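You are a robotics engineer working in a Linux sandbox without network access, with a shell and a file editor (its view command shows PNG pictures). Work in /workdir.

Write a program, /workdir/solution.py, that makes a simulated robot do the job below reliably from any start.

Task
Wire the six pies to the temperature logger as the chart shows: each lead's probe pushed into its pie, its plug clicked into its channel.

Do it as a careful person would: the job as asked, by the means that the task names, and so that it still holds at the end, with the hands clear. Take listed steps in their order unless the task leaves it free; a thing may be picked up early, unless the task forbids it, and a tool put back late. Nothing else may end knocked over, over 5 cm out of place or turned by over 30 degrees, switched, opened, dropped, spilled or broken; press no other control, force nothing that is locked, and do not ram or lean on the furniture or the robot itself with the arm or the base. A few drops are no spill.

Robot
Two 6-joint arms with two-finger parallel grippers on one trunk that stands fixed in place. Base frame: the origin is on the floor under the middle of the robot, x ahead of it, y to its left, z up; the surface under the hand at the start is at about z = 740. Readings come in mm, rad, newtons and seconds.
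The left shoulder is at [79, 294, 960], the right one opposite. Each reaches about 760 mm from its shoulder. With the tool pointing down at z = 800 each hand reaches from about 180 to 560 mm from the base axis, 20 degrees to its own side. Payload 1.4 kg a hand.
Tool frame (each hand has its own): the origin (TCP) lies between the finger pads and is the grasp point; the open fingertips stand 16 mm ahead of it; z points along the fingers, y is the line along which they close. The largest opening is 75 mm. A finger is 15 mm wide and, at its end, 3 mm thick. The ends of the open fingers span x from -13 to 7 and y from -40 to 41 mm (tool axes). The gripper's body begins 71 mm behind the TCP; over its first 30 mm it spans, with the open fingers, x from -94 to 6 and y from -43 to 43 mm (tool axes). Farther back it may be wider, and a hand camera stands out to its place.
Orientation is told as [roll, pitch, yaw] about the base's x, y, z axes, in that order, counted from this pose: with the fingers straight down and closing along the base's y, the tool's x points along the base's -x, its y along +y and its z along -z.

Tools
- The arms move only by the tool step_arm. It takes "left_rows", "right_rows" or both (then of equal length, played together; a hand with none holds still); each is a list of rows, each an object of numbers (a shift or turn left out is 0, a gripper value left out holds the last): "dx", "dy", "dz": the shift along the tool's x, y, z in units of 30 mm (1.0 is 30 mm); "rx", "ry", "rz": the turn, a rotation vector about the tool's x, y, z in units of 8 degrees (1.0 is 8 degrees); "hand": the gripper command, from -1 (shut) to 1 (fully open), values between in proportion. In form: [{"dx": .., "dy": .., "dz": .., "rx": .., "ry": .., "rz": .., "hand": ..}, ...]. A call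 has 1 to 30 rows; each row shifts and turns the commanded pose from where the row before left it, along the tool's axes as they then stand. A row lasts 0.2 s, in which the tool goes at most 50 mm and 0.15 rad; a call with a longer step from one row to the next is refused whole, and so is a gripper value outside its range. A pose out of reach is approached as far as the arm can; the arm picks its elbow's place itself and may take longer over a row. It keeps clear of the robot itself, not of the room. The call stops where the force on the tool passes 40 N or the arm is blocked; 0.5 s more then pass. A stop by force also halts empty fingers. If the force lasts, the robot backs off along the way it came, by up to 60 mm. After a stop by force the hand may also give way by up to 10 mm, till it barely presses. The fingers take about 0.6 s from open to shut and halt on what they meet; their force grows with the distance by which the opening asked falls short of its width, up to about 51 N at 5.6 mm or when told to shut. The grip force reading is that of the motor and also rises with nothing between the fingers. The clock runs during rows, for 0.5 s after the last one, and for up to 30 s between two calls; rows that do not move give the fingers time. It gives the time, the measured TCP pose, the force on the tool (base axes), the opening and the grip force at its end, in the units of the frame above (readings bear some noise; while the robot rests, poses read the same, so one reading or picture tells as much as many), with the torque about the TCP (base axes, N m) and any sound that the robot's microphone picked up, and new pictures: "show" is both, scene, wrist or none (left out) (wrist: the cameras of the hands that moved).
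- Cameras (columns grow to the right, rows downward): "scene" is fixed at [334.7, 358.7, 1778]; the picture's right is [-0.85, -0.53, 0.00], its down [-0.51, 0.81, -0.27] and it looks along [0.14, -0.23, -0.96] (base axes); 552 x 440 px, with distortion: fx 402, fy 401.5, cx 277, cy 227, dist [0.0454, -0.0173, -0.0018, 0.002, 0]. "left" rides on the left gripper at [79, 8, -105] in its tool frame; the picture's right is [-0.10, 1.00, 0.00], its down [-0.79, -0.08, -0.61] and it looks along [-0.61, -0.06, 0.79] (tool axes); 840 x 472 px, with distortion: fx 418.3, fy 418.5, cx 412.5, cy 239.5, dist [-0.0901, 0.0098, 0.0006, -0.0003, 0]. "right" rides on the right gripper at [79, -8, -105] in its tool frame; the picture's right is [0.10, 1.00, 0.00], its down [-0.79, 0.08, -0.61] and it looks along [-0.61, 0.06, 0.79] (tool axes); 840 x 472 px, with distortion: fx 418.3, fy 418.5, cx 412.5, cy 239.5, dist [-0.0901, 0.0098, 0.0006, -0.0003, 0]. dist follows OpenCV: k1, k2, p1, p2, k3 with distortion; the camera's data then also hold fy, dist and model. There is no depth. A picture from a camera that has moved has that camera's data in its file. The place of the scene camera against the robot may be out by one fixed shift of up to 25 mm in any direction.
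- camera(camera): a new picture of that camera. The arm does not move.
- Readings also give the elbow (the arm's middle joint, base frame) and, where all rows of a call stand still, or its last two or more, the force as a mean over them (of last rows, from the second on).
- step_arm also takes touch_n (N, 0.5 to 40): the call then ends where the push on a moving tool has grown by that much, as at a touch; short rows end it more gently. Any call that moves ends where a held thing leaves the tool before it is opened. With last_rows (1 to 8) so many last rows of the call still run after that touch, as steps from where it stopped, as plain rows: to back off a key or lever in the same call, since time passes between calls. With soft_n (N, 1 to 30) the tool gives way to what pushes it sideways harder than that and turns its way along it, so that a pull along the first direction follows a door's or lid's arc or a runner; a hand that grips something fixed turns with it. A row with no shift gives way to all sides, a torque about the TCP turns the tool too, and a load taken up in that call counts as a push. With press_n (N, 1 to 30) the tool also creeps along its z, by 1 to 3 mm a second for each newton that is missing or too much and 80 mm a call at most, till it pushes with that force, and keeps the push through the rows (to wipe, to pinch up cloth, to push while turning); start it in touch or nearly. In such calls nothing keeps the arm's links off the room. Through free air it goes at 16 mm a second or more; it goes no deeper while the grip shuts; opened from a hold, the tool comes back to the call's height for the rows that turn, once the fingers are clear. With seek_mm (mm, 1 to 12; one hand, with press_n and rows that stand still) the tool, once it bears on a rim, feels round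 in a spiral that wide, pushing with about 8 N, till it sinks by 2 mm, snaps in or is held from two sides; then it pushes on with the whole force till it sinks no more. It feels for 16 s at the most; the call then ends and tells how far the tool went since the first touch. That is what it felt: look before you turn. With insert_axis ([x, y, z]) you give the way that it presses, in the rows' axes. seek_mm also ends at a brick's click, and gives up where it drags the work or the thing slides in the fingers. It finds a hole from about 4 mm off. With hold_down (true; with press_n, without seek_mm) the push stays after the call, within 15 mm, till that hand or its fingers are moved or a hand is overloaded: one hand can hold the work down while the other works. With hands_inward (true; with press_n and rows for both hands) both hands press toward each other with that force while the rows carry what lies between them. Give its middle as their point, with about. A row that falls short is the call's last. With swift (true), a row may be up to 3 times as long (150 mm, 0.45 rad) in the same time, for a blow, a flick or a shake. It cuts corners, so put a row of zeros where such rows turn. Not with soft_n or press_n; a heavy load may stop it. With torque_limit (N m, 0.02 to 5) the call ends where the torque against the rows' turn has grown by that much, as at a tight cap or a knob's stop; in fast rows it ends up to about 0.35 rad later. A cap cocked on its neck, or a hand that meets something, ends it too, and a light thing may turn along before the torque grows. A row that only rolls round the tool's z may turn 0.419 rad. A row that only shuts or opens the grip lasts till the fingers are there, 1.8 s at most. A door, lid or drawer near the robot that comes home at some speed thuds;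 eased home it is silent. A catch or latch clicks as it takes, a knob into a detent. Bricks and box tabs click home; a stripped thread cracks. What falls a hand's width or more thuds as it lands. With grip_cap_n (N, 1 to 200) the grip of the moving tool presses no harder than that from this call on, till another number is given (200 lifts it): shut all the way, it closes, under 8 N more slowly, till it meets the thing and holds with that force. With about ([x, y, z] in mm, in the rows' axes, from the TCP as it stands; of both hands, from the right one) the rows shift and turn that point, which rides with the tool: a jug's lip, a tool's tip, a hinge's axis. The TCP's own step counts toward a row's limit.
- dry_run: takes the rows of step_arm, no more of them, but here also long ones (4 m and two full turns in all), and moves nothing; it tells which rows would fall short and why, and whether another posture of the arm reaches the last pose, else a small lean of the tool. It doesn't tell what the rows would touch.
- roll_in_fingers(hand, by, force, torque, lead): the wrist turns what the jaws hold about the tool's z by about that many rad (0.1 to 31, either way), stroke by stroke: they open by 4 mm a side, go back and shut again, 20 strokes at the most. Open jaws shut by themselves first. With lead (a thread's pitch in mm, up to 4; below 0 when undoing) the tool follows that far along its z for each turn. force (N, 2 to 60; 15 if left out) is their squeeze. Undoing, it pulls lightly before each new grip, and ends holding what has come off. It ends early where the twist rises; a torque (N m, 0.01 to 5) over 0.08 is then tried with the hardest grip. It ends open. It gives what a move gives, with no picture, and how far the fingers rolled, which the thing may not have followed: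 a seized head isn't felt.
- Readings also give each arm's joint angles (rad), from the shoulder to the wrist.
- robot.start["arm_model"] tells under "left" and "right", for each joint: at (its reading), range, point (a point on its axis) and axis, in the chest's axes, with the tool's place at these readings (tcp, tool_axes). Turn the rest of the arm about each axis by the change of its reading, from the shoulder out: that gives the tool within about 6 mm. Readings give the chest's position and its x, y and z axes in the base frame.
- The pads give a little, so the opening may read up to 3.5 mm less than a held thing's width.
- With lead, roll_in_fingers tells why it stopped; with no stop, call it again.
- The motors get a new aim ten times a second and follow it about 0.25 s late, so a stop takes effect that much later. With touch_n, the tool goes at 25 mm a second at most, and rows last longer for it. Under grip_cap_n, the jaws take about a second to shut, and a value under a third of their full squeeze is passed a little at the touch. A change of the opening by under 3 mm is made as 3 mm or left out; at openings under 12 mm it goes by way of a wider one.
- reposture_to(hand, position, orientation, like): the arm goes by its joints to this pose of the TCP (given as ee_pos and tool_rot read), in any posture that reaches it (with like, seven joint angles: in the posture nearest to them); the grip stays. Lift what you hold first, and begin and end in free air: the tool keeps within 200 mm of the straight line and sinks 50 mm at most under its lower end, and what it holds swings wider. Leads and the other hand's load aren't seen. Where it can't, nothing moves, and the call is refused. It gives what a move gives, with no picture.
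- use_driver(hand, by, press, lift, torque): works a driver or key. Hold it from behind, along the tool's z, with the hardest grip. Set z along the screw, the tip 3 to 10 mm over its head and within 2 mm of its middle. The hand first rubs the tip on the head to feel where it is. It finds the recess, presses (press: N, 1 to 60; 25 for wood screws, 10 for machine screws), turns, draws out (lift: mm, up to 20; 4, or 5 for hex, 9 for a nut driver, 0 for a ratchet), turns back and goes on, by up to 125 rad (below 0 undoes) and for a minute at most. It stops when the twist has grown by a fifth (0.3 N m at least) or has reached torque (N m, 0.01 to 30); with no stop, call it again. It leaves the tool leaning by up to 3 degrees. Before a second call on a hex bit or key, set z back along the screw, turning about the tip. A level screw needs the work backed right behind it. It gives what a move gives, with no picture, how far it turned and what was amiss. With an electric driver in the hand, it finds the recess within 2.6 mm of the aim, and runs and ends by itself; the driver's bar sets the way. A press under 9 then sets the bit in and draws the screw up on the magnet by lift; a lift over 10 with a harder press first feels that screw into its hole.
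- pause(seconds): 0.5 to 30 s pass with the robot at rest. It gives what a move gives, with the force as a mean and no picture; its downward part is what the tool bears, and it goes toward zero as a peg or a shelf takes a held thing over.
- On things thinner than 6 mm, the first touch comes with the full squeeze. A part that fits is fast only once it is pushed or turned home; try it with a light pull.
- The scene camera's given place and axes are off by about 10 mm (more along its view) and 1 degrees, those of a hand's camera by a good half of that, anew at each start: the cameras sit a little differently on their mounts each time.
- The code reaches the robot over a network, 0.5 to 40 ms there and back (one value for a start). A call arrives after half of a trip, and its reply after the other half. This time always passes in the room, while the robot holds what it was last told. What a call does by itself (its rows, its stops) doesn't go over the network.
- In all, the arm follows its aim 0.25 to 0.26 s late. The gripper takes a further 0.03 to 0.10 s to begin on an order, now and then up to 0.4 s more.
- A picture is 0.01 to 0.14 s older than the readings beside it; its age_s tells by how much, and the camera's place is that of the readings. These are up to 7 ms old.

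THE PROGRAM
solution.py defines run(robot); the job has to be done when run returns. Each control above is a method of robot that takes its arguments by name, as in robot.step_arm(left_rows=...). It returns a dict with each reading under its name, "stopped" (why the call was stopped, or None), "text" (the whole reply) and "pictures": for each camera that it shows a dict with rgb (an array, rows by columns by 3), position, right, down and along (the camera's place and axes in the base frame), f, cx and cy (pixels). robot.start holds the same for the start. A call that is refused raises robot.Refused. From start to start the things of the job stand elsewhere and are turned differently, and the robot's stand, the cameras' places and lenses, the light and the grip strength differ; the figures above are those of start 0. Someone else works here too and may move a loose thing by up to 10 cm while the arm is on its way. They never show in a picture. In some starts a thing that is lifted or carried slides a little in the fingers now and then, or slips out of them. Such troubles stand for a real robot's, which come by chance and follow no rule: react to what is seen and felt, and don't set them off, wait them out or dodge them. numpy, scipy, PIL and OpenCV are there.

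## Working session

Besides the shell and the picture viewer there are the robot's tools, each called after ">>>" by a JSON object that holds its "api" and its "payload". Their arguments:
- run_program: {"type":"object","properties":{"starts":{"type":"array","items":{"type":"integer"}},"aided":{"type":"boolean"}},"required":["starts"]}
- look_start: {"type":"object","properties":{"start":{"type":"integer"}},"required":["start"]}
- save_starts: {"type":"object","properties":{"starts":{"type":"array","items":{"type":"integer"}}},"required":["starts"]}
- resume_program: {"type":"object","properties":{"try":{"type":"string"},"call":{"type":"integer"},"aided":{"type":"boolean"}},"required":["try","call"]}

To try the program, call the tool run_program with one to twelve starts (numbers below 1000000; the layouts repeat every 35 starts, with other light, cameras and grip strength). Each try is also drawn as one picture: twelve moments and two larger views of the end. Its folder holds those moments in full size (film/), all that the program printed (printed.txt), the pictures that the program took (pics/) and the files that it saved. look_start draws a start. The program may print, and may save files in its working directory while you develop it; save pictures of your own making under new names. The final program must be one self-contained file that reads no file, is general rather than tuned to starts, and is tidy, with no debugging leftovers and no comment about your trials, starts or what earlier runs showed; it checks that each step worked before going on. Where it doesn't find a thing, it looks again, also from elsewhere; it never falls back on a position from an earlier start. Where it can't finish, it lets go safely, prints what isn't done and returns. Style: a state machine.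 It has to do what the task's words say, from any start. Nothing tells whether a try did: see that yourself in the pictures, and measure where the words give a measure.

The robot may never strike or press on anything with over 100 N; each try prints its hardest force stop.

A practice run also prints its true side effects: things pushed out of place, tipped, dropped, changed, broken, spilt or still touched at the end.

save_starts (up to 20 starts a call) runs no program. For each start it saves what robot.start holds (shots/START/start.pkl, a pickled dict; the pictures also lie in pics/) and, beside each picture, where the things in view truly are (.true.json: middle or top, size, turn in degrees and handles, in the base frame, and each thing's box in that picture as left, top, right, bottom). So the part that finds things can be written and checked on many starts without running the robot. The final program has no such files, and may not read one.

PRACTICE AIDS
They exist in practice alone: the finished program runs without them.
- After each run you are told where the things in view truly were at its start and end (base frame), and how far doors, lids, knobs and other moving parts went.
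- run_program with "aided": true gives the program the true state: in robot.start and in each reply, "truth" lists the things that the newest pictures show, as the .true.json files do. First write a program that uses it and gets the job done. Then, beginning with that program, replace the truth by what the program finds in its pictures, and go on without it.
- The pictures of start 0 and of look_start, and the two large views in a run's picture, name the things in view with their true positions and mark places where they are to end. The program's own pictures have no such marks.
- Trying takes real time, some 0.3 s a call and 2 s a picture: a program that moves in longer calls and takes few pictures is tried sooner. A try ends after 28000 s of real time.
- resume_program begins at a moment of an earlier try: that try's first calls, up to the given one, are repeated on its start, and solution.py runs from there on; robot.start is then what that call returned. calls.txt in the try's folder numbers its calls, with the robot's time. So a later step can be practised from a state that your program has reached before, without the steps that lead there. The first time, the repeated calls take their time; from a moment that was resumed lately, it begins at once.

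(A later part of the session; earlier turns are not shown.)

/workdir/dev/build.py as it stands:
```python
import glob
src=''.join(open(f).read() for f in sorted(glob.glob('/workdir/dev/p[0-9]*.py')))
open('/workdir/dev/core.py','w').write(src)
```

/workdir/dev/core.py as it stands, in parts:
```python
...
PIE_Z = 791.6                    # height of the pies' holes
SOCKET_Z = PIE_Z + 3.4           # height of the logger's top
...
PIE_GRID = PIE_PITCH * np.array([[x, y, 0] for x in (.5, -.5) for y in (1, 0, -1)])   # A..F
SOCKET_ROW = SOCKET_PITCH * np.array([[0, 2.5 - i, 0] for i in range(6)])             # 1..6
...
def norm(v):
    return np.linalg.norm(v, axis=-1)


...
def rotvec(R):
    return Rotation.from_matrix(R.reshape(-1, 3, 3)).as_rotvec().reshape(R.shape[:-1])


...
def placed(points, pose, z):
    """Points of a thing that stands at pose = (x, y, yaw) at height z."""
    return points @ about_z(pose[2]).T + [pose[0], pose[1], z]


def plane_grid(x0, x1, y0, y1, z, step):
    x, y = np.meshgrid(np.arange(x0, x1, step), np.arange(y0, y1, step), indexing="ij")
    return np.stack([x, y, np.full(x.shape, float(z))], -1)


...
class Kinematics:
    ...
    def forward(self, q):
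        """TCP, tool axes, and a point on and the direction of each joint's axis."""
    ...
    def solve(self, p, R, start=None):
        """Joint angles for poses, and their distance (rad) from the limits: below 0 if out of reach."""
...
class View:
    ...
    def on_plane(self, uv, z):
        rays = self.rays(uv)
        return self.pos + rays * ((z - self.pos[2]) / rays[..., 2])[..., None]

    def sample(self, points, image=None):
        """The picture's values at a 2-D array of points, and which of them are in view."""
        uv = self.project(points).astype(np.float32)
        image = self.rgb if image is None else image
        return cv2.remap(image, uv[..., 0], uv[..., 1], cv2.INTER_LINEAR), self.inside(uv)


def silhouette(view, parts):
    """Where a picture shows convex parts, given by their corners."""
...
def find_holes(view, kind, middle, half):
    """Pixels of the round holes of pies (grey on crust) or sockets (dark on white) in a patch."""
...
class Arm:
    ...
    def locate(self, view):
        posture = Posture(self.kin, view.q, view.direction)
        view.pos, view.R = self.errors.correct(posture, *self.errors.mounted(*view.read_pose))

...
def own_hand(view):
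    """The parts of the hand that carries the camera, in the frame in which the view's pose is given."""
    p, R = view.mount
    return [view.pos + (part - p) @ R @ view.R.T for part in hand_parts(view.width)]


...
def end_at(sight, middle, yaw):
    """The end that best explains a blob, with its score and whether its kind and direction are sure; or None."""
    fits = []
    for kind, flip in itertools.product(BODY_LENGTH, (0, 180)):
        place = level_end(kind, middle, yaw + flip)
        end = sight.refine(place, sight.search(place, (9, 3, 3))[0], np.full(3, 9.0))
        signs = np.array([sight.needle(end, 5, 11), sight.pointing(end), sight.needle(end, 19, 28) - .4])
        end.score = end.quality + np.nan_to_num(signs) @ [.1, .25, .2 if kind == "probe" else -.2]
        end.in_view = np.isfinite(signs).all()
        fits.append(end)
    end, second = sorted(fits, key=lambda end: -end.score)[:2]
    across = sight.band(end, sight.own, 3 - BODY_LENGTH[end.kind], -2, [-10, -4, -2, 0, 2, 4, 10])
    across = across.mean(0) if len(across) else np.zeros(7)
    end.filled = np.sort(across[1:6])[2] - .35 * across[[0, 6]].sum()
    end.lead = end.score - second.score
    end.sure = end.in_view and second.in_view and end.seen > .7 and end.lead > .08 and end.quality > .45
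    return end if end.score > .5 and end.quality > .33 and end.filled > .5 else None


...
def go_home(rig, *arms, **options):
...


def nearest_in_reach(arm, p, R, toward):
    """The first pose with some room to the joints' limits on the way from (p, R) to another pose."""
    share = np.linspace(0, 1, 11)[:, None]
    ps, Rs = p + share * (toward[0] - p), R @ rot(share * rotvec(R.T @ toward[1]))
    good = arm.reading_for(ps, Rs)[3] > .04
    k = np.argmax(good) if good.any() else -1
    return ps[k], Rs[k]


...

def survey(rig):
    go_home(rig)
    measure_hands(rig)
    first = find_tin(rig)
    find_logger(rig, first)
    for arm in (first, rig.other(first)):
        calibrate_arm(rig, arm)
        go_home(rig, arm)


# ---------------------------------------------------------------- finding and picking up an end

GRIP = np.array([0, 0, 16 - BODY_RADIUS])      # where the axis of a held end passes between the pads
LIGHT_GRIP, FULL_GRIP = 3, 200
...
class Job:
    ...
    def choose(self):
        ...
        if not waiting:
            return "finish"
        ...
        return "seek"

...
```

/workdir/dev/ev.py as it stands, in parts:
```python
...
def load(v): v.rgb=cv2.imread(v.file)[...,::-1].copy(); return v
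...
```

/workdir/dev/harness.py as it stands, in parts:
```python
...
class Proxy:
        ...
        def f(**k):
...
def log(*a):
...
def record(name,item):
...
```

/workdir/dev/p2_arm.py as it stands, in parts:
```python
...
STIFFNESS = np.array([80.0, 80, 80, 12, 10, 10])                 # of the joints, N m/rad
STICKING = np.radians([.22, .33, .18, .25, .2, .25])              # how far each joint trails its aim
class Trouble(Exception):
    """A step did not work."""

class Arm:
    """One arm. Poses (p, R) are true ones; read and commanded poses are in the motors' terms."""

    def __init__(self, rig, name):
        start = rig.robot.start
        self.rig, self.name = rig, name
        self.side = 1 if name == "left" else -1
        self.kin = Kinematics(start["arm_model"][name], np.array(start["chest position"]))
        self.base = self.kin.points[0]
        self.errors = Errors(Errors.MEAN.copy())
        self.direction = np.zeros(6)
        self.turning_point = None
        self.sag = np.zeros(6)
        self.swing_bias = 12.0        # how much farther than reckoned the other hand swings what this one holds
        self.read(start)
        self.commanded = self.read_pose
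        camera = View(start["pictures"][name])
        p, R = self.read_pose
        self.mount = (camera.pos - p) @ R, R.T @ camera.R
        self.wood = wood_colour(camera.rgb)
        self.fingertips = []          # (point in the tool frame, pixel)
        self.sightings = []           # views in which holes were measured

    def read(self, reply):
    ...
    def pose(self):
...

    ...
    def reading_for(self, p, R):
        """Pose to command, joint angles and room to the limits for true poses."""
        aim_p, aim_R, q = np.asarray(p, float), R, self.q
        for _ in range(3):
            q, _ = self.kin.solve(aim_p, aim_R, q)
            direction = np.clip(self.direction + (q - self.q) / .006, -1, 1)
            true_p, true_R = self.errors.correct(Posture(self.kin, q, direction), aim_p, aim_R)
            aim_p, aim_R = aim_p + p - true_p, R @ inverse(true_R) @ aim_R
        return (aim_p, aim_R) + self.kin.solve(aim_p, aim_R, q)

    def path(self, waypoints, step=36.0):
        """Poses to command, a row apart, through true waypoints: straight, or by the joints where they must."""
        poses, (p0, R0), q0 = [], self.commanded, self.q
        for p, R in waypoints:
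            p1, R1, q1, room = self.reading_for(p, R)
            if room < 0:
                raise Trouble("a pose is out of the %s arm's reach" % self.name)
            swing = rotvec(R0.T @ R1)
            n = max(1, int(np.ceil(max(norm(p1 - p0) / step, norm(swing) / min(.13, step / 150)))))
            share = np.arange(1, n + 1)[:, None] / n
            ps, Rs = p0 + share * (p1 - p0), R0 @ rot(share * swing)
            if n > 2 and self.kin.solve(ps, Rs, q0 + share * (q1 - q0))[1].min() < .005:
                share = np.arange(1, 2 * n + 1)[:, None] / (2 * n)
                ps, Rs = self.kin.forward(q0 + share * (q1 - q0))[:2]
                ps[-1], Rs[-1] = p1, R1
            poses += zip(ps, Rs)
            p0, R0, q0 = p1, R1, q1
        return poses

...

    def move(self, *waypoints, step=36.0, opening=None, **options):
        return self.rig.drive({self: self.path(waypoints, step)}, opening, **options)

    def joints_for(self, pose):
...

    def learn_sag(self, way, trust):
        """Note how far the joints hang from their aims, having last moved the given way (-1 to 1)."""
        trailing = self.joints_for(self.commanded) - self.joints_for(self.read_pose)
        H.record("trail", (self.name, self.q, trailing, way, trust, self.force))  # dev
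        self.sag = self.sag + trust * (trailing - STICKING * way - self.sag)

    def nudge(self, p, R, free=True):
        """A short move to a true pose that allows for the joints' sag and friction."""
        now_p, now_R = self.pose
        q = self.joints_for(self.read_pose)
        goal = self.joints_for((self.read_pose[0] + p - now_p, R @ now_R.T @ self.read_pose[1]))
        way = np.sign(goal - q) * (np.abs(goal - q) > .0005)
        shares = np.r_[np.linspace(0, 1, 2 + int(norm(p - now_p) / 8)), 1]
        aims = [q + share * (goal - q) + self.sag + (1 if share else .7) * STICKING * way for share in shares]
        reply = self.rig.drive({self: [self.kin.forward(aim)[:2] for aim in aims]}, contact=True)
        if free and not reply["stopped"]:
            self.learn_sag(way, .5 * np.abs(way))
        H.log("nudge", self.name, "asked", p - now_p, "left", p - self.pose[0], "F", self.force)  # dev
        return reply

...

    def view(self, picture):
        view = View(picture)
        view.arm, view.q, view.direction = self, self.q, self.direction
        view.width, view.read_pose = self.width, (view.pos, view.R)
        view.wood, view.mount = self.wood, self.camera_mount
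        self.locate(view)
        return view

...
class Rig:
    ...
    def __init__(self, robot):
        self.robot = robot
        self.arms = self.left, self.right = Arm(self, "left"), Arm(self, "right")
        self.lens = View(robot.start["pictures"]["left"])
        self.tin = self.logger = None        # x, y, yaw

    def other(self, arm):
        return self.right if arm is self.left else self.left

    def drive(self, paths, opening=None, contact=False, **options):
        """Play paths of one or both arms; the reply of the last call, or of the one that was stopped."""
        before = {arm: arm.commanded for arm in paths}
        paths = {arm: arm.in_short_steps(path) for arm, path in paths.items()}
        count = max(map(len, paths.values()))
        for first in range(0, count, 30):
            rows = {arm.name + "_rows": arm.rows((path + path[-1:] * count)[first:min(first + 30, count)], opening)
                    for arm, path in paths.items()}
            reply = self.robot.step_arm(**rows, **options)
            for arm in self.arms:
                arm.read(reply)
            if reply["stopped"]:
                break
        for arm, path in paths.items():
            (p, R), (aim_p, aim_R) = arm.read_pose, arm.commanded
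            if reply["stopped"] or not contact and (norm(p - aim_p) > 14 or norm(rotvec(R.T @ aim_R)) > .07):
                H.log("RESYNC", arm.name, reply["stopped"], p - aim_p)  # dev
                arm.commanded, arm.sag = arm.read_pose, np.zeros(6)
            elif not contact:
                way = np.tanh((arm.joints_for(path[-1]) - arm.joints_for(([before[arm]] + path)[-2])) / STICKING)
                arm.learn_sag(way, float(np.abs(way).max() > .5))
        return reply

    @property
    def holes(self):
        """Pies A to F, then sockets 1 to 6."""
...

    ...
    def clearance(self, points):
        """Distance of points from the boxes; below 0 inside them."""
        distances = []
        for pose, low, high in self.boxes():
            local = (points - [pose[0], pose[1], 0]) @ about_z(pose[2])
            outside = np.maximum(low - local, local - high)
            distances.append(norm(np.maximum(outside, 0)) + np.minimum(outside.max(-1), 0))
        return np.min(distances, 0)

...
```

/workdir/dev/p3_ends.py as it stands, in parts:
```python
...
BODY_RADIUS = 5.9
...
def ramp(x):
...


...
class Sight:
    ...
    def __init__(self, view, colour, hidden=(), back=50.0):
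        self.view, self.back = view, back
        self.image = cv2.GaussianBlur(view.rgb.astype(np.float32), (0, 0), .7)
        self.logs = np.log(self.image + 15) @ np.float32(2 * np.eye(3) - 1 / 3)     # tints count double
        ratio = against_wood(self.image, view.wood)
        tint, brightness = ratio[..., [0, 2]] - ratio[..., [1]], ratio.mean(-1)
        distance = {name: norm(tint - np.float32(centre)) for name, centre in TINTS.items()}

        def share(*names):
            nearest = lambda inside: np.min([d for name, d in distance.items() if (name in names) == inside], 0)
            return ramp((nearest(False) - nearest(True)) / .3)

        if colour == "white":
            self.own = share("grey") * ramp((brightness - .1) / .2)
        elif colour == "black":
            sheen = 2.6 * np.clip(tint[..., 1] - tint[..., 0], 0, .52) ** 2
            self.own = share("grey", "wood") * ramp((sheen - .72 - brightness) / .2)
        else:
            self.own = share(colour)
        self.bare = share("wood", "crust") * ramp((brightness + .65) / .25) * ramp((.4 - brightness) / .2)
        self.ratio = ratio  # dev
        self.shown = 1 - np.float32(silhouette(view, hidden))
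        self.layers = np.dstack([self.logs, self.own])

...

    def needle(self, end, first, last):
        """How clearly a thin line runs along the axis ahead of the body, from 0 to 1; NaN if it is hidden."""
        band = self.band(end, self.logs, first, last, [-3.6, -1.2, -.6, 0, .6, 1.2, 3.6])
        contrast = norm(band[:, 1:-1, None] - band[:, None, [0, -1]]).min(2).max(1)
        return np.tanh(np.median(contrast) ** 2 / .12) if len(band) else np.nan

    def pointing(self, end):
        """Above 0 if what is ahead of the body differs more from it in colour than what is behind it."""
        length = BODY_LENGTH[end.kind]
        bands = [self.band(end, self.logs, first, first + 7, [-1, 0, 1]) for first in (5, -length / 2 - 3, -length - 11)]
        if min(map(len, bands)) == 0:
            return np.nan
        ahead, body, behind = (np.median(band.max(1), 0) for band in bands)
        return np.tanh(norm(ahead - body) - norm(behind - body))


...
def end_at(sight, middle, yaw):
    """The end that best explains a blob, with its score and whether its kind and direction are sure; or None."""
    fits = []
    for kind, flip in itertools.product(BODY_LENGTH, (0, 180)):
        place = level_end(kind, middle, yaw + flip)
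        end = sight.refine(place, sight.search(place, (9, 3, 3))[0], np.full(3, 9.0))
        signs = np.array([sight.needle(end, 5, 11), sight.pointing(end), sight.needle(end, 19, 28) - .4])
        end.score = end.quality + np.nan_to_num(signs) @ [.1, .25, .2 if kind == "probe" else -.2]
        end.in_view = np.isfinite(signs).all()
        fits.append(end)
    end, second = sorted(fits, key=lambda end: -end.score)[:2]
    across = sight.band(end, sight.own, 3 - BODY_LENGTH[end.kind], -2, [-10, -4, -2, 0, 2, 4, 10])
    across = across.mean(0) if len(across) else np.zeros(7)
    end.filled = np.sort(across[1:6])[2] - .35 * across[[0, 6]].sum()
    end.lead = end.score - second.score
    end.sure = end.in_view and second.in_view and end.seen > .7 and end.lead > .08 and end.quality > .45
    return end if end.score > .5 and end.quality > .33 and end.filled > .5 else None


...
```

```bash
cd /workdir; sed -i 's|return np.tanh(np.median(contrast) \*\* 2 / .12) if len(band) else np.nan|return ramp((np.median(contrast) - .26) / .24) if len(band) else np.nan|; s|sight.needle(end, 19, 28) - .4\]|sight.needle(end, 19, 28) - .5]|' dev/p3_ends.py; sed -i 's|\[.1, .25, .2 if kind == "probe" else -.2\]|[.1, .25, .3 if kind == "probe" else -.3]|' dev/p3_ends.py; python3 dev/build.py; python3 dev/ev.py
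```

```text
green {('ok', True): 57} ok score pct [1.02, 1.06, 1.14] q [0.62, 0.69, 0.8]
blue {('ok', True): 44, ('ok', False): 7, ('miss', False): 1} ok score pct [0.68, 0.76, 1.13] q [0.46, 0.54, 0.68]
red {('ok', True): 27, ('ok', False): 2} ok score pct [1.0, 1.06, 1.2] q [0.69, 0.69, 0.77]
black {('ok', True): 95, ('ok', False): 6} ok score pct [0.81, 0.99, 1.15] q [0.48, 0.64, 0.8]
white {('ok', False): 6, ('ok', True): 67, ('false', False): 2, ('kind', False): 4, ('kind', True): 6, ('flip', False): 2} ok score pct [0.88, 0.91, 1.04] q [0.51, 0.57, 0.72]
7
```

View /workdir/tmp/m.png

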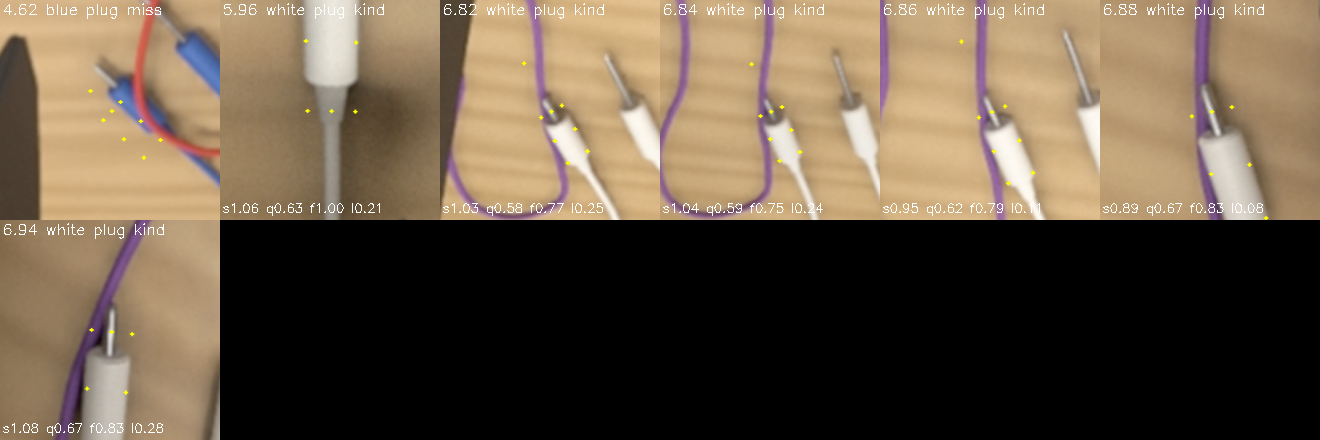

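```bash
cd /workdir; python3 - <<'E'
s=open('/workdir/dev/p3_ends.py').read()
a=s.index('    def needle(self'); b=s.index('    def pointing(self')
s=s[:a]+'''    def needle(self, end, first, last):
        """How clearly a thin colourless line runs along the axis ahead of the body, from 0 to 1; NaN if hidden."""
        across = [-3.6, -1.2, -.6, 0, .6, 1.2, 3.6]
        band, neutral = (self.band(end, layer, first, last, across) for layer in (self.logs, self.neutral))
        contrast = norm(band[:, 1:-1, None] - band[:, None, [0, -1]]).min(2).max(1) * neutral[:, 1:-1].min(1)
        return ramp((np.median(contrast) - .26) / .24) if len(band) else np.nan

'''+s[b:]
s=s.replace('''        if colour == "white":
            self.own = share("grey")''','''        self.neutral = share("grey", "wood")
        if colour == "white":
            self.own = share("grey")''').replace('self.own = share("grey", "wood") * ramp((sheen','self.own = self.neutral * ramp((sheen')
open('/workdir/dev/p3_ends.py','w').write(s)

s=open('/workdir/dev/p2_arm.py').read()
s=s.replace('''class Arm:
    """One arm.''','''def room_from_frame(p, R):
    """How far a hand stays from the robot's own frame, with 200 mm counted like a radian of a joint's room."""
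    camera = p + R @ [79, 0, -105]
    rail = np.minimum(*((p + R @ [0, y, -110])[..., 0] for y in (-100, 100)))
    shoulder = np.clip(240 - np.abs(np.abs(camera[..., 1]) - 300), 90, 160)
    return np.minimum(camera[..., 0] - shoulder, rail - 108) / 200


class Arm:
    """One arm.''')
s=s.replace('''        self.swing_bias = 12.0        # how much farther than reckoned the other hand swings what this one holds
''','')
s=s.replace('''        return (aim_p, aim_R) + self.kin.solve(aim_p, aim_R, q)
''','''        q, room = self.kin.solve(aim_p, aim_R, q)
        return aim_p, aim_R, q, np.minimum(room, room_from_frame(aim_p, aim_R))

    def room(self, p, R):
        return self.reading_for(p, R)[3]
''')
s=s.replace("def path(self, waypoints, step=36.0):","def path(self, waypoints, step=44.0):").replace("def move(self, *waypoints, step=36.0,","def move(self, *waypoints, step=44.0,")
s=s.replace('''        H.record("trail", (self.name, self.q, trailing, way, trust, self.force))  # dev
''','')
a=s.index('    def nudge(self'); b=s.index('    def view(self, picture)')
s=s[:a]+'''    def reading_near(self, p, R):
        """The pose that will be read at a true pose nearby."""
        now_p, now_R = self.pose
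        return self.read_pose[0] + p - now_p, R @ now_R.T @ self.read_pose[1]

    def nudge(self, p, R, free=True, step=10.0):
        """A short move to a true pose that allows for the joints' sag and friction."""
        q, goal = self.joints_for(self.read_pose), self.joints_for(self.reading_near(p, R))
        way = np.sign(goal - q) * (np.abs(goal - q) > .0005)
        distance = norm(p - self.pose[0])
        shares = np.r_[np.linspace(0, 1, 2 + int(distance / step))[1:], 1]
        aims = q + shares[:, None] * (goal - q) + self.sag + STICKING * way
        reply = self.rig.drive({self: list(zip(*self.kin.forward(aims)[:2]))}, contact=True)
        if free and not reply["stopped"]:
            self.learn_sag(way, .5 * np.abs(way))
        H.log("nudge", self.name, f"asked {distance:.1f} left", p - self.pose[0], "F", self.force)  # dev
        return reply

    def settle(self, p, R, tolerance=.6, rounds=3):
        """Bring the tool close to a true pose nearby."""
        for _ in range(rounds):
            if norm(self.pose[0] - p) > tolerance:
                self.nudge(p, R)

    def press(self, read_pose, forces, point=np.zeros(3)):
        """Command the tool to stay at a read pose and push with one force after the other at a point of the tool."""
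        q = self.joints_for(read_pose)
        p, R, points, axes = self.kin.forward(q)
        torques = np.asarray(forces) @ np.cross(axes, (p + R @ point - points) / 1000).T
        aims = q + self.sag + torques / STIFFNESS
        return self.rig.drive({self: list(zip(*self.kin.forward(aims)[:2]))}, contact=True)

    def relax(self):
        """Stop pushing on whatever the tool touches."""
        self.press(self.read_pose, np.zeros((2, 3)))

    def stay(self, rows=1, opening=None, **options):
        return self.rig.drive({self: [self.commanded] * rows}, opening, contact=True, **options)

'''+s[b:]
s=s.replace('''        self.tin = self.logger = None        # x, y, yaw
''','''        self.tin = self.logger = None        # x, y, yaw
        self.standing = set()                # the holes in which ends stand
        self.snapped = False                 # whether a snap has been heard since this was cleared
''')
s=s.replace('''        """Play paths of one or both arms; the reply of the last call, or of the one that was stopped."""''','''        """Play paths of one or both arms; the last call's reply. A stop is Trouble unless contact is meant."""''')
s=s.replace('''                arm.read(reply)
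            if reply["stopped"]:''','''                arm.read(reply)
            self.snapped |= "snap" in reply["text"]
            if reply["stopped"]:''')
s=s.replace('''not contact and (norm(p - aim_p) > 14 or norm(rotvec(R.T @ aim_R)) > .07):''','''not contact and (norm(p - aim_p) > 20 or norm(rotvec(R.T @ aim_R)) > .09):''')
s=s.replace('''                arm.learn_sag(way, float(np.abs(way).max() > .5))
        return reply
''','''                arm.learn_sag(way, float(np.abs(way).max() > .5))
        if reply["stopped"] and not contact:
            raise Trouble(reply["stopped"])
        return reply
''')
s=s.replace('''        """Distance of points from the boxes; below 0 inside them."""
        distances = []
''','''        """Distance of points from the boxes and the standing ends; below 0 inside them."""
        distances = []
        for hole in self.holes[list(self.standing)]:
            offset = points - hole
            offset[..., 2] = np.maximum(offset[..., 2] - 42, 0)
            distances.append(norm(offset) - BODY_RADIUS)
''')
open('/workdir/dev/p2_arm.py','w').write(s)
E
python3 dev/build.py; python3 dev/ev.py
```

```text
green {('ok', True): 57} ok score pct [1.02, 1.06, 1.14] q [0.62, 0.69, 0.8]
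blue {('ok', True): 41, ('ok', False): 3, ('flip', False): 2, ('miss', False): 1, ('kind', True): 3, ('kind', False): 1, ('flip', True): 1} ok score pct [0.73, 0.9, 1.13] q [0.53, 0.55, 0.68]
red {('ok', True): 27, ('ok', False): 2} ok score pct [1.0, 1.06, 1.2] q [0.69, 0.69, 0.77]
black {('ok', True): 95, ('ok', False): 6} ok score pct [0.81, 0.99, 1.15] q [0.48, 0.64, 0.8]
white {('ok', False): 6, ('ok', True): 72, ('false', False): 2, ('kind', False): 3, ('kind', True): 2, ('flip', False): 2} ok score pct [0.88, 0.91, 1.05] q [0.51, 0.58, 0.72]
8
```

```bash
cd /workdir
grep -n "def " dev/p2_arm.py | cut -c1-110; grep -n "def needle" -A7 dev/p3_ends.py
```

```text
13:def room_from_frame(p, R):
24:    def __init__(self, rig, name):
43:    def read(self, reply):
58:    def pose(self):
62:    def camera_mount(self):
66:    def reading_for(self, p, R):
77:    def room(self, p, R):
80:    def path(self, waypoints, step=44.0):
99:    def in_short_steps(self, poses):
108:    def rows(self, poses, opening=None):
120:    def move(self, *waypoints, step=44.0, opening=None, **options):
123:    def joints_for(self, pose):
126:    def learn_sag(self, way, trust):
131:    def reading_near(self, p, R):
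136:    def nudge(self, p, R, free=True, step=10.0):
149:    def settle(self, p, R, tolerance=.6, rounds=3):
155:    def press(self, read_pose, forces, point=np.zeros(3)):
163:    def relax(self):
167:    def stay(self, rows=1, opening=None, **options):
170:    def view(self, picture):
178:    def locate(self, view):
182:    def look(self):
188:    def measure_fingertips(self, view):
200:    def __init__(self, robot):
208:    def other(self, arm):
211:    def drive(self, paths, opening=None, contact=False, **options):
238:    def holes(self):
243:    def holes_at(tin, logger):
246:    def boxes(self):
251:    def clearance(self, points):
264:    def calibrate(self):
277:        def misfit(x, which):
311:    def fit_view(self, view, points, pixels, spread=(30, 6)):
315:        def misfit(x):
322:    def identify_holes(self, view, reach=12.0, warp=.06):
195:    def needle(self, end, first, last):
196-        """How clearly a thin colourless line runs along the axis ahead of the body, from 0 to 1; NaN if hidden."""
197-        across = [-3.6, -1.2, -.6, 0, .6, 1.2, 3.6]
198-        band, neutral = (self.band(end, layer, first, last, across) for layer in (self.logs, self.neutral))
199-        contrast = norm(band[:, 1:-1, None] - band[:, None, [0, -1]]).min(2).max(1) * neutral[:, 1:-1].min(1)
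200-        return ramp((np.median(contrast) - .26) / .24) if len(band) else np.nan
201-
202-    def pointing(self, end):
```

View /workdir/tmp/m.png

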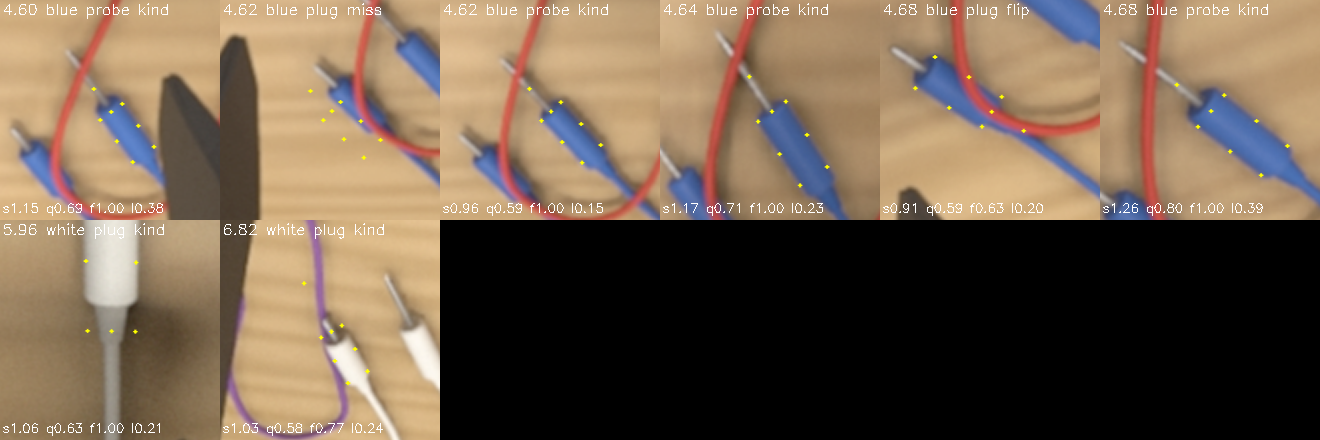

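```bash
cd /workdir; python3 - <<'E'
s=open('/workdir/dev/p3_ends.py').read()
a=s.index('        band, neutral = (self.band'); b=s.index('    def pointing(self')
s=s[:a]+'''        band, neutral = (self.band(end, layer, first, last, across) for layer in (self.logs, self.neutral))
        band = band[neutral.min(1) > .5]
        contrast = norm(band[:, 1:-1, None] - band[:, None, [0, -1]]).min(2).max(1)
        return ramp((np.median(contrast) - .26) / .24) if len(band) > 2 else np.nan

'''+s[b:]
s=s.replace("sight.needle(end, 19, 28) - .5]","sight.needle(end, 17, 30) - .5]")
s=s.replace("        end.in_view = np.isfinite(signs).all()\n","        end.in_view = np.isfinite(signs[1:]).all()\n")
open('/workdir/dev/p3_ends.py','w').write(s)

s=open('/workdir/dev/p4_survey.py').read()
s=s.replace("good = arm.reading_for(ps, Rs)[3] > .04","good = arm.room(ps, Rs) > .04")
s=s.replace('''        go_home(rig, arm)
''','''        go_home(rig, arm)
    views = rig.left.sightings + rig.right.sightings
    rig.tops = Top(rig, "tin", views), Top(rig, "logger", views)
    for arm in rig.arms:
        arm.sightings = []
''') if 'Top(' not in s else s
s=s.replace('''def survey(rig):''','''class Top:
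    """The top of the tin or of the logger, with the look by which it is found again if it is moved."""

    STEP = 1.5
    #           kind, first hole, pattern, height, outline, how far a hole may be from where it is expected
    SHAPES = {"tin": ("pie", 0, PIE_GRID, PIE_Z, (-96, 81, -128, 128), 11.0),
              "logger": ("socket", 6, SOCKET_ROW, SOCKET_Z, (-34, 62, -127, 127), 4.5)}

    def __init__(self, rig, name, views):
        self.rig, self.name = rig, name
        self.kind, self.first, self.pattern, self.z, self.outline, self.tolerance = self.SHAPES[name]
        detail, weight = np.moveaxis([self.patch(view, self.detail(view), self.pose, 0) for view in views], 1, 0)
        self.look = np.float32(detail.sum(0) / (weight.sum(0) + .5))

    @property
    def pose(self):
        return getattr(self.rig, self.name)

    def detail(self, view):
        """The picture's brightness or, for the tin, warmth; and where the hand leaves it in view."""
        red, green, blue = cv2.split(np.log(view.rgb + np.float32(15)))
        return np.dstack([green if self.name == "logger" else red - blue, 1 - silhouette(view, own_hand(view))])

    def patch(self, view, detail, pose, margin):
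        """The contrasts on the top as it would be at a pose, and their weights."""
        x0, x1, y0, y1 = self.outline + margin * np.array([-1, 1, -1, 1])
        values, seen = view.sample(placed(plane_grid(x0, x1, y0, y1, 0, self.STEP), pose, self.z), detail)
        level, weight = values[..., 0], values[..., 1] * seen
        blur = lambda sigma: cv2.GaussianBlur(level * weight, (0, 0), sigma) / (cv2.GaussianBlur(weight, (0, 0), sigma) + 1e-3)
        return np.tanh(3 * (blur(1) - blur(7 if self.name == "logger" else 22))) * weight, weight

    def match(self, view, reach=114):
        """The pose at which the view shows the top best, and by how much that beats its present pose."""
        detail, turns, scores = self.detail(view), np.arange(-24, 25, 3), []
        overlap = lambda a, b: cv2.matchTemplate(a, b, cv2.TM_CCORR)
        for degrees in turns:
            new, weight = self.patch(view, detail, self.pose + [0, 0, degrees], reach)
            energy = overlap(new ** 2, np.ones_like(self.look)) * (overlap(weight, self.look ** 2) + .3 * np.sum(self.look ** 2))
            scores.append(overlap(new, self.look) / np.sqrt(np.maximum(energy, 1)))
        scores, middle = np.array(scores), int(reach / self.STEP)
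        k, i, j = np.unravel_index(scores.argmax(), scores.shape)
        pose = self.pose + [0, 0, turns[k]]
        pose[:2] = placed(np.array([i - middle, j - middle, 0]) * self.STEP, pose, 0)[:2]
        here = scores[len(turns) // 2, middle - 1:middle + 2, middle - 1:middle + 2].max()
        H.log("match", self.name, pose - self.pose, f"{scores.max():.2f} here {here:.2f}")  # dev
        return pose, scores.max(), scores.max() - here

    def holes_seen(self, view, pose):
        """{index in the pattern: place} of the free holes that the view shows near where they are at a pose."""
        pixels = find_holes(view, self.kind, pose, (100, 130))
        if not len(pixels):
            return {}
        free = [k for k in range(6) if self.first + k not in self.rig.standing]
        offsets = view.on_plane(pixels, self.z) - placed(self.pattern, pose, self.z)[free, None]
        nearest = {k: row[norm(row).argmin()] for k, row in zip(free, offsets) if norm(row).min() < self.tolerance}
        return {k: placed(self.pattern[k], pose, self.z) + offset for k, offset in nearest.items()}

    def fitted(self, pose, seen):
        """The pose, corrected by holes that were seen."""
        indices, places = list(seen), np.reshape(list(seen.values()), (-1, 3))
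        misfit = lambda x: np.r_[(placed(self.pattern[indices], pose + x, self.z) - places).ravel() / .5, x / [6, 6, 1.5]]
        return pose + least_squares(misfit, np.zeros(3), loss="soft_l1").x

    def track(self, view):
        """Take note if the view shows that the top has been moved."""
        pose, seen = self.pose, self.holes_seen(view, self.pose)
        if len(seen) < 2:
            found, score, gain = self.match(view)
            if score > .42 and gain > .12:
                pose, seen = found, self.holes_seen(view, found)
        pose = self.fitted(pose, seen)
        if norm(placed(self.pattern, pose, 0) - placed(self.pattern, self.pose, 0)).max() > 3:
            H.log("MOVED", self.name, pose - self.pose, list(seen))  # dev
            setattr(self.rig, self.name, pose)

    def sight(self, view, index):
        """Where a hole is by this view's reckoning, even if only its neighbours show; None if they do not."""
        seen, k = self.holes_seen(view, self.pose), index - self.first
        H.log("holes", index, {self.first + j: (place - self.rig.holes[self.first + j])[:2].round(1).tolist() for j, place in seen.items()})  # dev
        if not seen:
            return None
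        place = placed(self.pattern[k], self.fitted(self.pose, seen), self.z)
        return seen[k] if k in seen and norm(seen[k] - place) < 2 else place


def survey(rig):''')
open('/workdir/dev/p4_survey.py','w').write(s)
s=open('/workdir/dev/p2_arm.py').read()
s=s.replace('''        self.standing = set() ''','''        self.tops = None
        self.standing = set() ''')
open('/workdir/dev/p2_arm.py','w').write(s)
E
python3 dev/build.py; python3 dev/ev.py
cat > dev/t26.py <<'E'
import sys; sys.path.insert(0,'dev')
from ev import *
import core
H.log=lambda *a: out.append(' '.join(map(str,a)))
ims=[]
for run in ['017_start0','017_start1','017_start8']:
    vs=views(run); rig=pickle.load(open(sorted(glob.glob(f'runs/{run}/ck/*choose.pkl'),key=lambda f:int(f.split('/')[-1].split('_')[0]))[0],'rb')).rig; rig.standing=set()
    sv=[]
    for a in rig.arms:
        for s in a.sightings:
            v=[v for v in vs if norm(v.read_pose[0]-s.read_pose[0])<.01][0]; s.rgb=load(v).rgb; s.mount=a.camera_mount; sv.append(s)
    t0=time.time(); tops=Top(rig,'tin',sv),Top(rig,'logger',sv); print('build',time.time()-t0)
    ims+=[np.uint8(128+127*cv2.resize(t.look,(256,178))) for t in tops]
    last=None
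    for v in vs:
        if v.tag!=last and v.tag.endswith(('enter','release','seek')):
            load(v); out=[]; t0=time.time()
            v.arm=getattr(rig,v.arm); v.arm.locate(v)
            for t in tops: t.match(v)
            if v.n<400: print(run[-1],v.n,v.tag[-7:],*out,f'{time.time()-t0:.1f}s')
        last=v.tag
cv2.imwrite('tmp/m.png',np.hstack(ims))
E
python3 dev/t26.py | cut -c1-150
```

```text
green {('ok', False): 13, ('ok', True): 44} ok score pct [1.02, 1.06, 1.14] q [0.62, 0.69, 0.8]
blue {('ok', True): 40, ('ok', False): 9, ('miss', False): 1, ('flip', False): 2} ok score pct [0.68, 0.89, 1.13] q [0.46, 0.53, 0.69]
red {('ok', True): 25, ('ok', False): 4} ok score pct [1.0, 1.06, 1.2] q [0.69, 0.69, 0.77]
black {('ok', True): 95, ('ok', False): 6} ok score pct [0.81, 0.99, 1.15] q [0.48, 0.64, 0.8]
white {('ok', False): 10, ('ok', True): 67, ('false', False): 2, ('kind', False): 5, ('kind', True): 1, ('flip', False): 2} ok score pct [0.85, 0.89, 1.04] q [0.51, 0.58, 0.72]
2
build 0.23295354843139648
0 65 ug_seek match tin [-6.7 12.5  0. ] 0.66 here 0.46 match logger [-111.2   20.1   -6. ] 0.35 here -0.01 0.4s
0 106 g_enter match tin [ 51.6 -74.4  12. ] 0.30 here 0.06 match logger [-14.1   4.3   6. ] 0.73 here 0.07 0.4s
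0 112 ug_seek match tin [-14.   -6.6   0. ] 0.70 here 0.37 match logger [-25.9   1.3   6. ] 0.45 here 0.05 0.4s
0 148 g_enter match tin [ 0.5  4.5 -3. ] 0.41 here 0.40 match logger [-12.8   6.    6. ] 0.67 here 0.02 0.4s
0 180 ug_seek match tin [-3.9  9.3  0. ] 0.65 here 0.54 match logger [ 70.9 101.2  -3. ] 0.47 here -0.12 0.4s
0 234 g_enter match tin [ 41.1 -21.9   9. ] 0.26 here 0.20 match logger [-12.1   0.    6. ] 0.57 here 0.17 0.4s
0 275 ug_seek match tin [-12.4  -5.2   0. ] 0.71 here 0.39 match logger [-108.1  -87.4    3. ] 0.34 here 0.20 0.4s
0 319 ug_seek match tin [-14.   -6.6   0. ] 0.71 here 0.37 match logger [-95.7 -85.3  12. ] 0.33 here 0.20 0.4s
0 347 g_enter match tin [-20.2  24.2 -21. ] 0.35 here 0.28 match logger [-9.5  3.4  6. ] 0.34 here 0.03 0.4s
0 393 ug_seek match tin [-3.9  9.3  0. ] 0.65 here 0.54 match logger [  27.6 -116.8   -6. ] 0.32 here -0.16 0.4s
build 0.23483800888061523
1 67 ug_seek match tin [0.1 6.  0. ] 0.69 here 0.65 match logger [ 1.5 -1.5  0. ] 0.70 here 0.70 0.4s
1 105 g_enter match tin [ 59.8 -59.8   9. ] 0.33 here 0.08 match logger [-0.   1.5  0. ] 0.73 here 0.73 0.4s
1 154 ug_seek match tin [-3.1 -5.9  0. ] 0.73 here 0.68 match logger [-4.5 -0.1  0. ] 0.70 here 0.57 0.4s
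1 181 g_enter match tin [ 0.2  3.  -3. ] 0.41 here 0.41 match logger [-1.5 -0.   0. ] 0.75 here 0.75 0.4s
1 201 release match tin [ 3.  -0.1  0. ] 0.55 here 0.55 match logger [1.4 3.  0. ] 0.51 here 0.51 0.4s
1 204 ug_seek match tin [0.2 9.  0. ] 0.70 here 0.62 match logger [-0.1  3.   0. ] 0.60 here 0.60 0.4s
1 231 g_enter match tin [ -1.  -76.6  -3. ] 0.32 here 0.31 match logger [-0.   1.5  0. ] 0.62 here 0.62 0.4s
1 259 release match tin [3.1 2.9 0. ] 0.58 here 0.56 match logger [1.5 1.5 0. ] 0.48 here 0.48 0.4s
1 262 ug_seek match tin [-3.1 -5.9  0. ] 0.72 here 0.68 match logger [-3.  -0.1  0. ] 0.50 here 0.47 0.4s
1 299 g_enter match tin [ 6.  -1.3  3. ] 0.46 here 0.46 match logger [-0.   1.5  0. ] 0.47 here 0.47 0.4s
1 346 release match tin [ 1.5 -0.   0. ] 0.56 here 0.56 match logger [-0.   1.5  0. ] 0.50 here 0.50 0.4s
1 349 ug_seek match tin [-3.1 -5.9  0. ] 0.72 here 0.70 match logger [-3.   1.4  0. ] 0.46 here 0.44 0.4s
1 373 ug_seek match tin [0.1 7.5 0. ] 0.70 here 0.64 match logger [1.5 0.  0. ] 0.52 here 0.52 0.4s
build 0.24924850463867188
8 65 ug_seek match tin [-0.9  9.1  0. ] 0.69 here 0.57 match logger [-1.3  1.6  0. ] 0.69 here 0.69 0.4s
8 101 g_enter match tin [61.2  6.  -3. ] 0.33 here 0.09 match logger [0.2 1.5 0. ] 0.74 here 0.74 0.4s
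8 107 ug_seek match tin [-2.1 -8.9  0. ] 0.71 here 0.59 match logger [-3.4 -4.2  0. ] 0.60 here 0.49 0.4s
8 139 g_enter match tin [ 1.7  1.3 -3. ] 0.42 here 0.41 match logger [-1.5  0.2  0. ] 0.74 here 0.74 0.4s
8 156 release match tin [ 2.8 -3.2  0. ] 0.56 here 0.55 match logger [0. 0. 0.] 0.53 here 0.53 0.4s
8 159 ug_seek match tin [-0.8 10.6  0. ] 0.69 here 0.55 match logger [-1.2  3.1  0. ] 0.61 here 0.58 0.4s
8 186 g_enter match tin [56.4 -8.5 -6. ] 0.30 here 0.24 match logger [-1.3  1.6  0. ] 0.64 here 0.64 0.4s
8 218 release match tin [-1.5  0.   3. ] 0.50 here 0.50 match logger [-1.5  0.2  0. ] 0.58 here 0.58 0.4s
8 221 ug_seek match tin [-3.6 -8.8  0. ] 0.72 here 0.61 match logger [-4.8 -2.5  0. ] 0.59 here 0.46 0.4s
8 249 g_enter match tin [10.4 -2.2  0. ] 0.59 here 0.36 match logger [6.1 0.9 0. ] 0.58 here 0.31 0.4s
8 290 ug_seek match tin [-3.6 -8.8  0. ] 0.70 here 0.57 match logger [-4.9 -4.   0. ] 0.61 here 0.44 0.4s
8 327 g_enter match tin [-17.5  16.8 -18. ] 0.36 here 0.35 match logger [0.2 1.5 0. ] 0.39 here 0.39 0.4s
8 365 ug_seek match tin [0.6 9.  0. ] 0.69 here 0.60 match logger [124.6 -93.8  12. ] 0.48 here 0.44 0.4s
8 398 g_enter match tin [28.7 -3.7 18. ] 0.27 here 0.21 match logger [-1.3  1.6  0. ] 0.38 here 0.38 0.4s
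```

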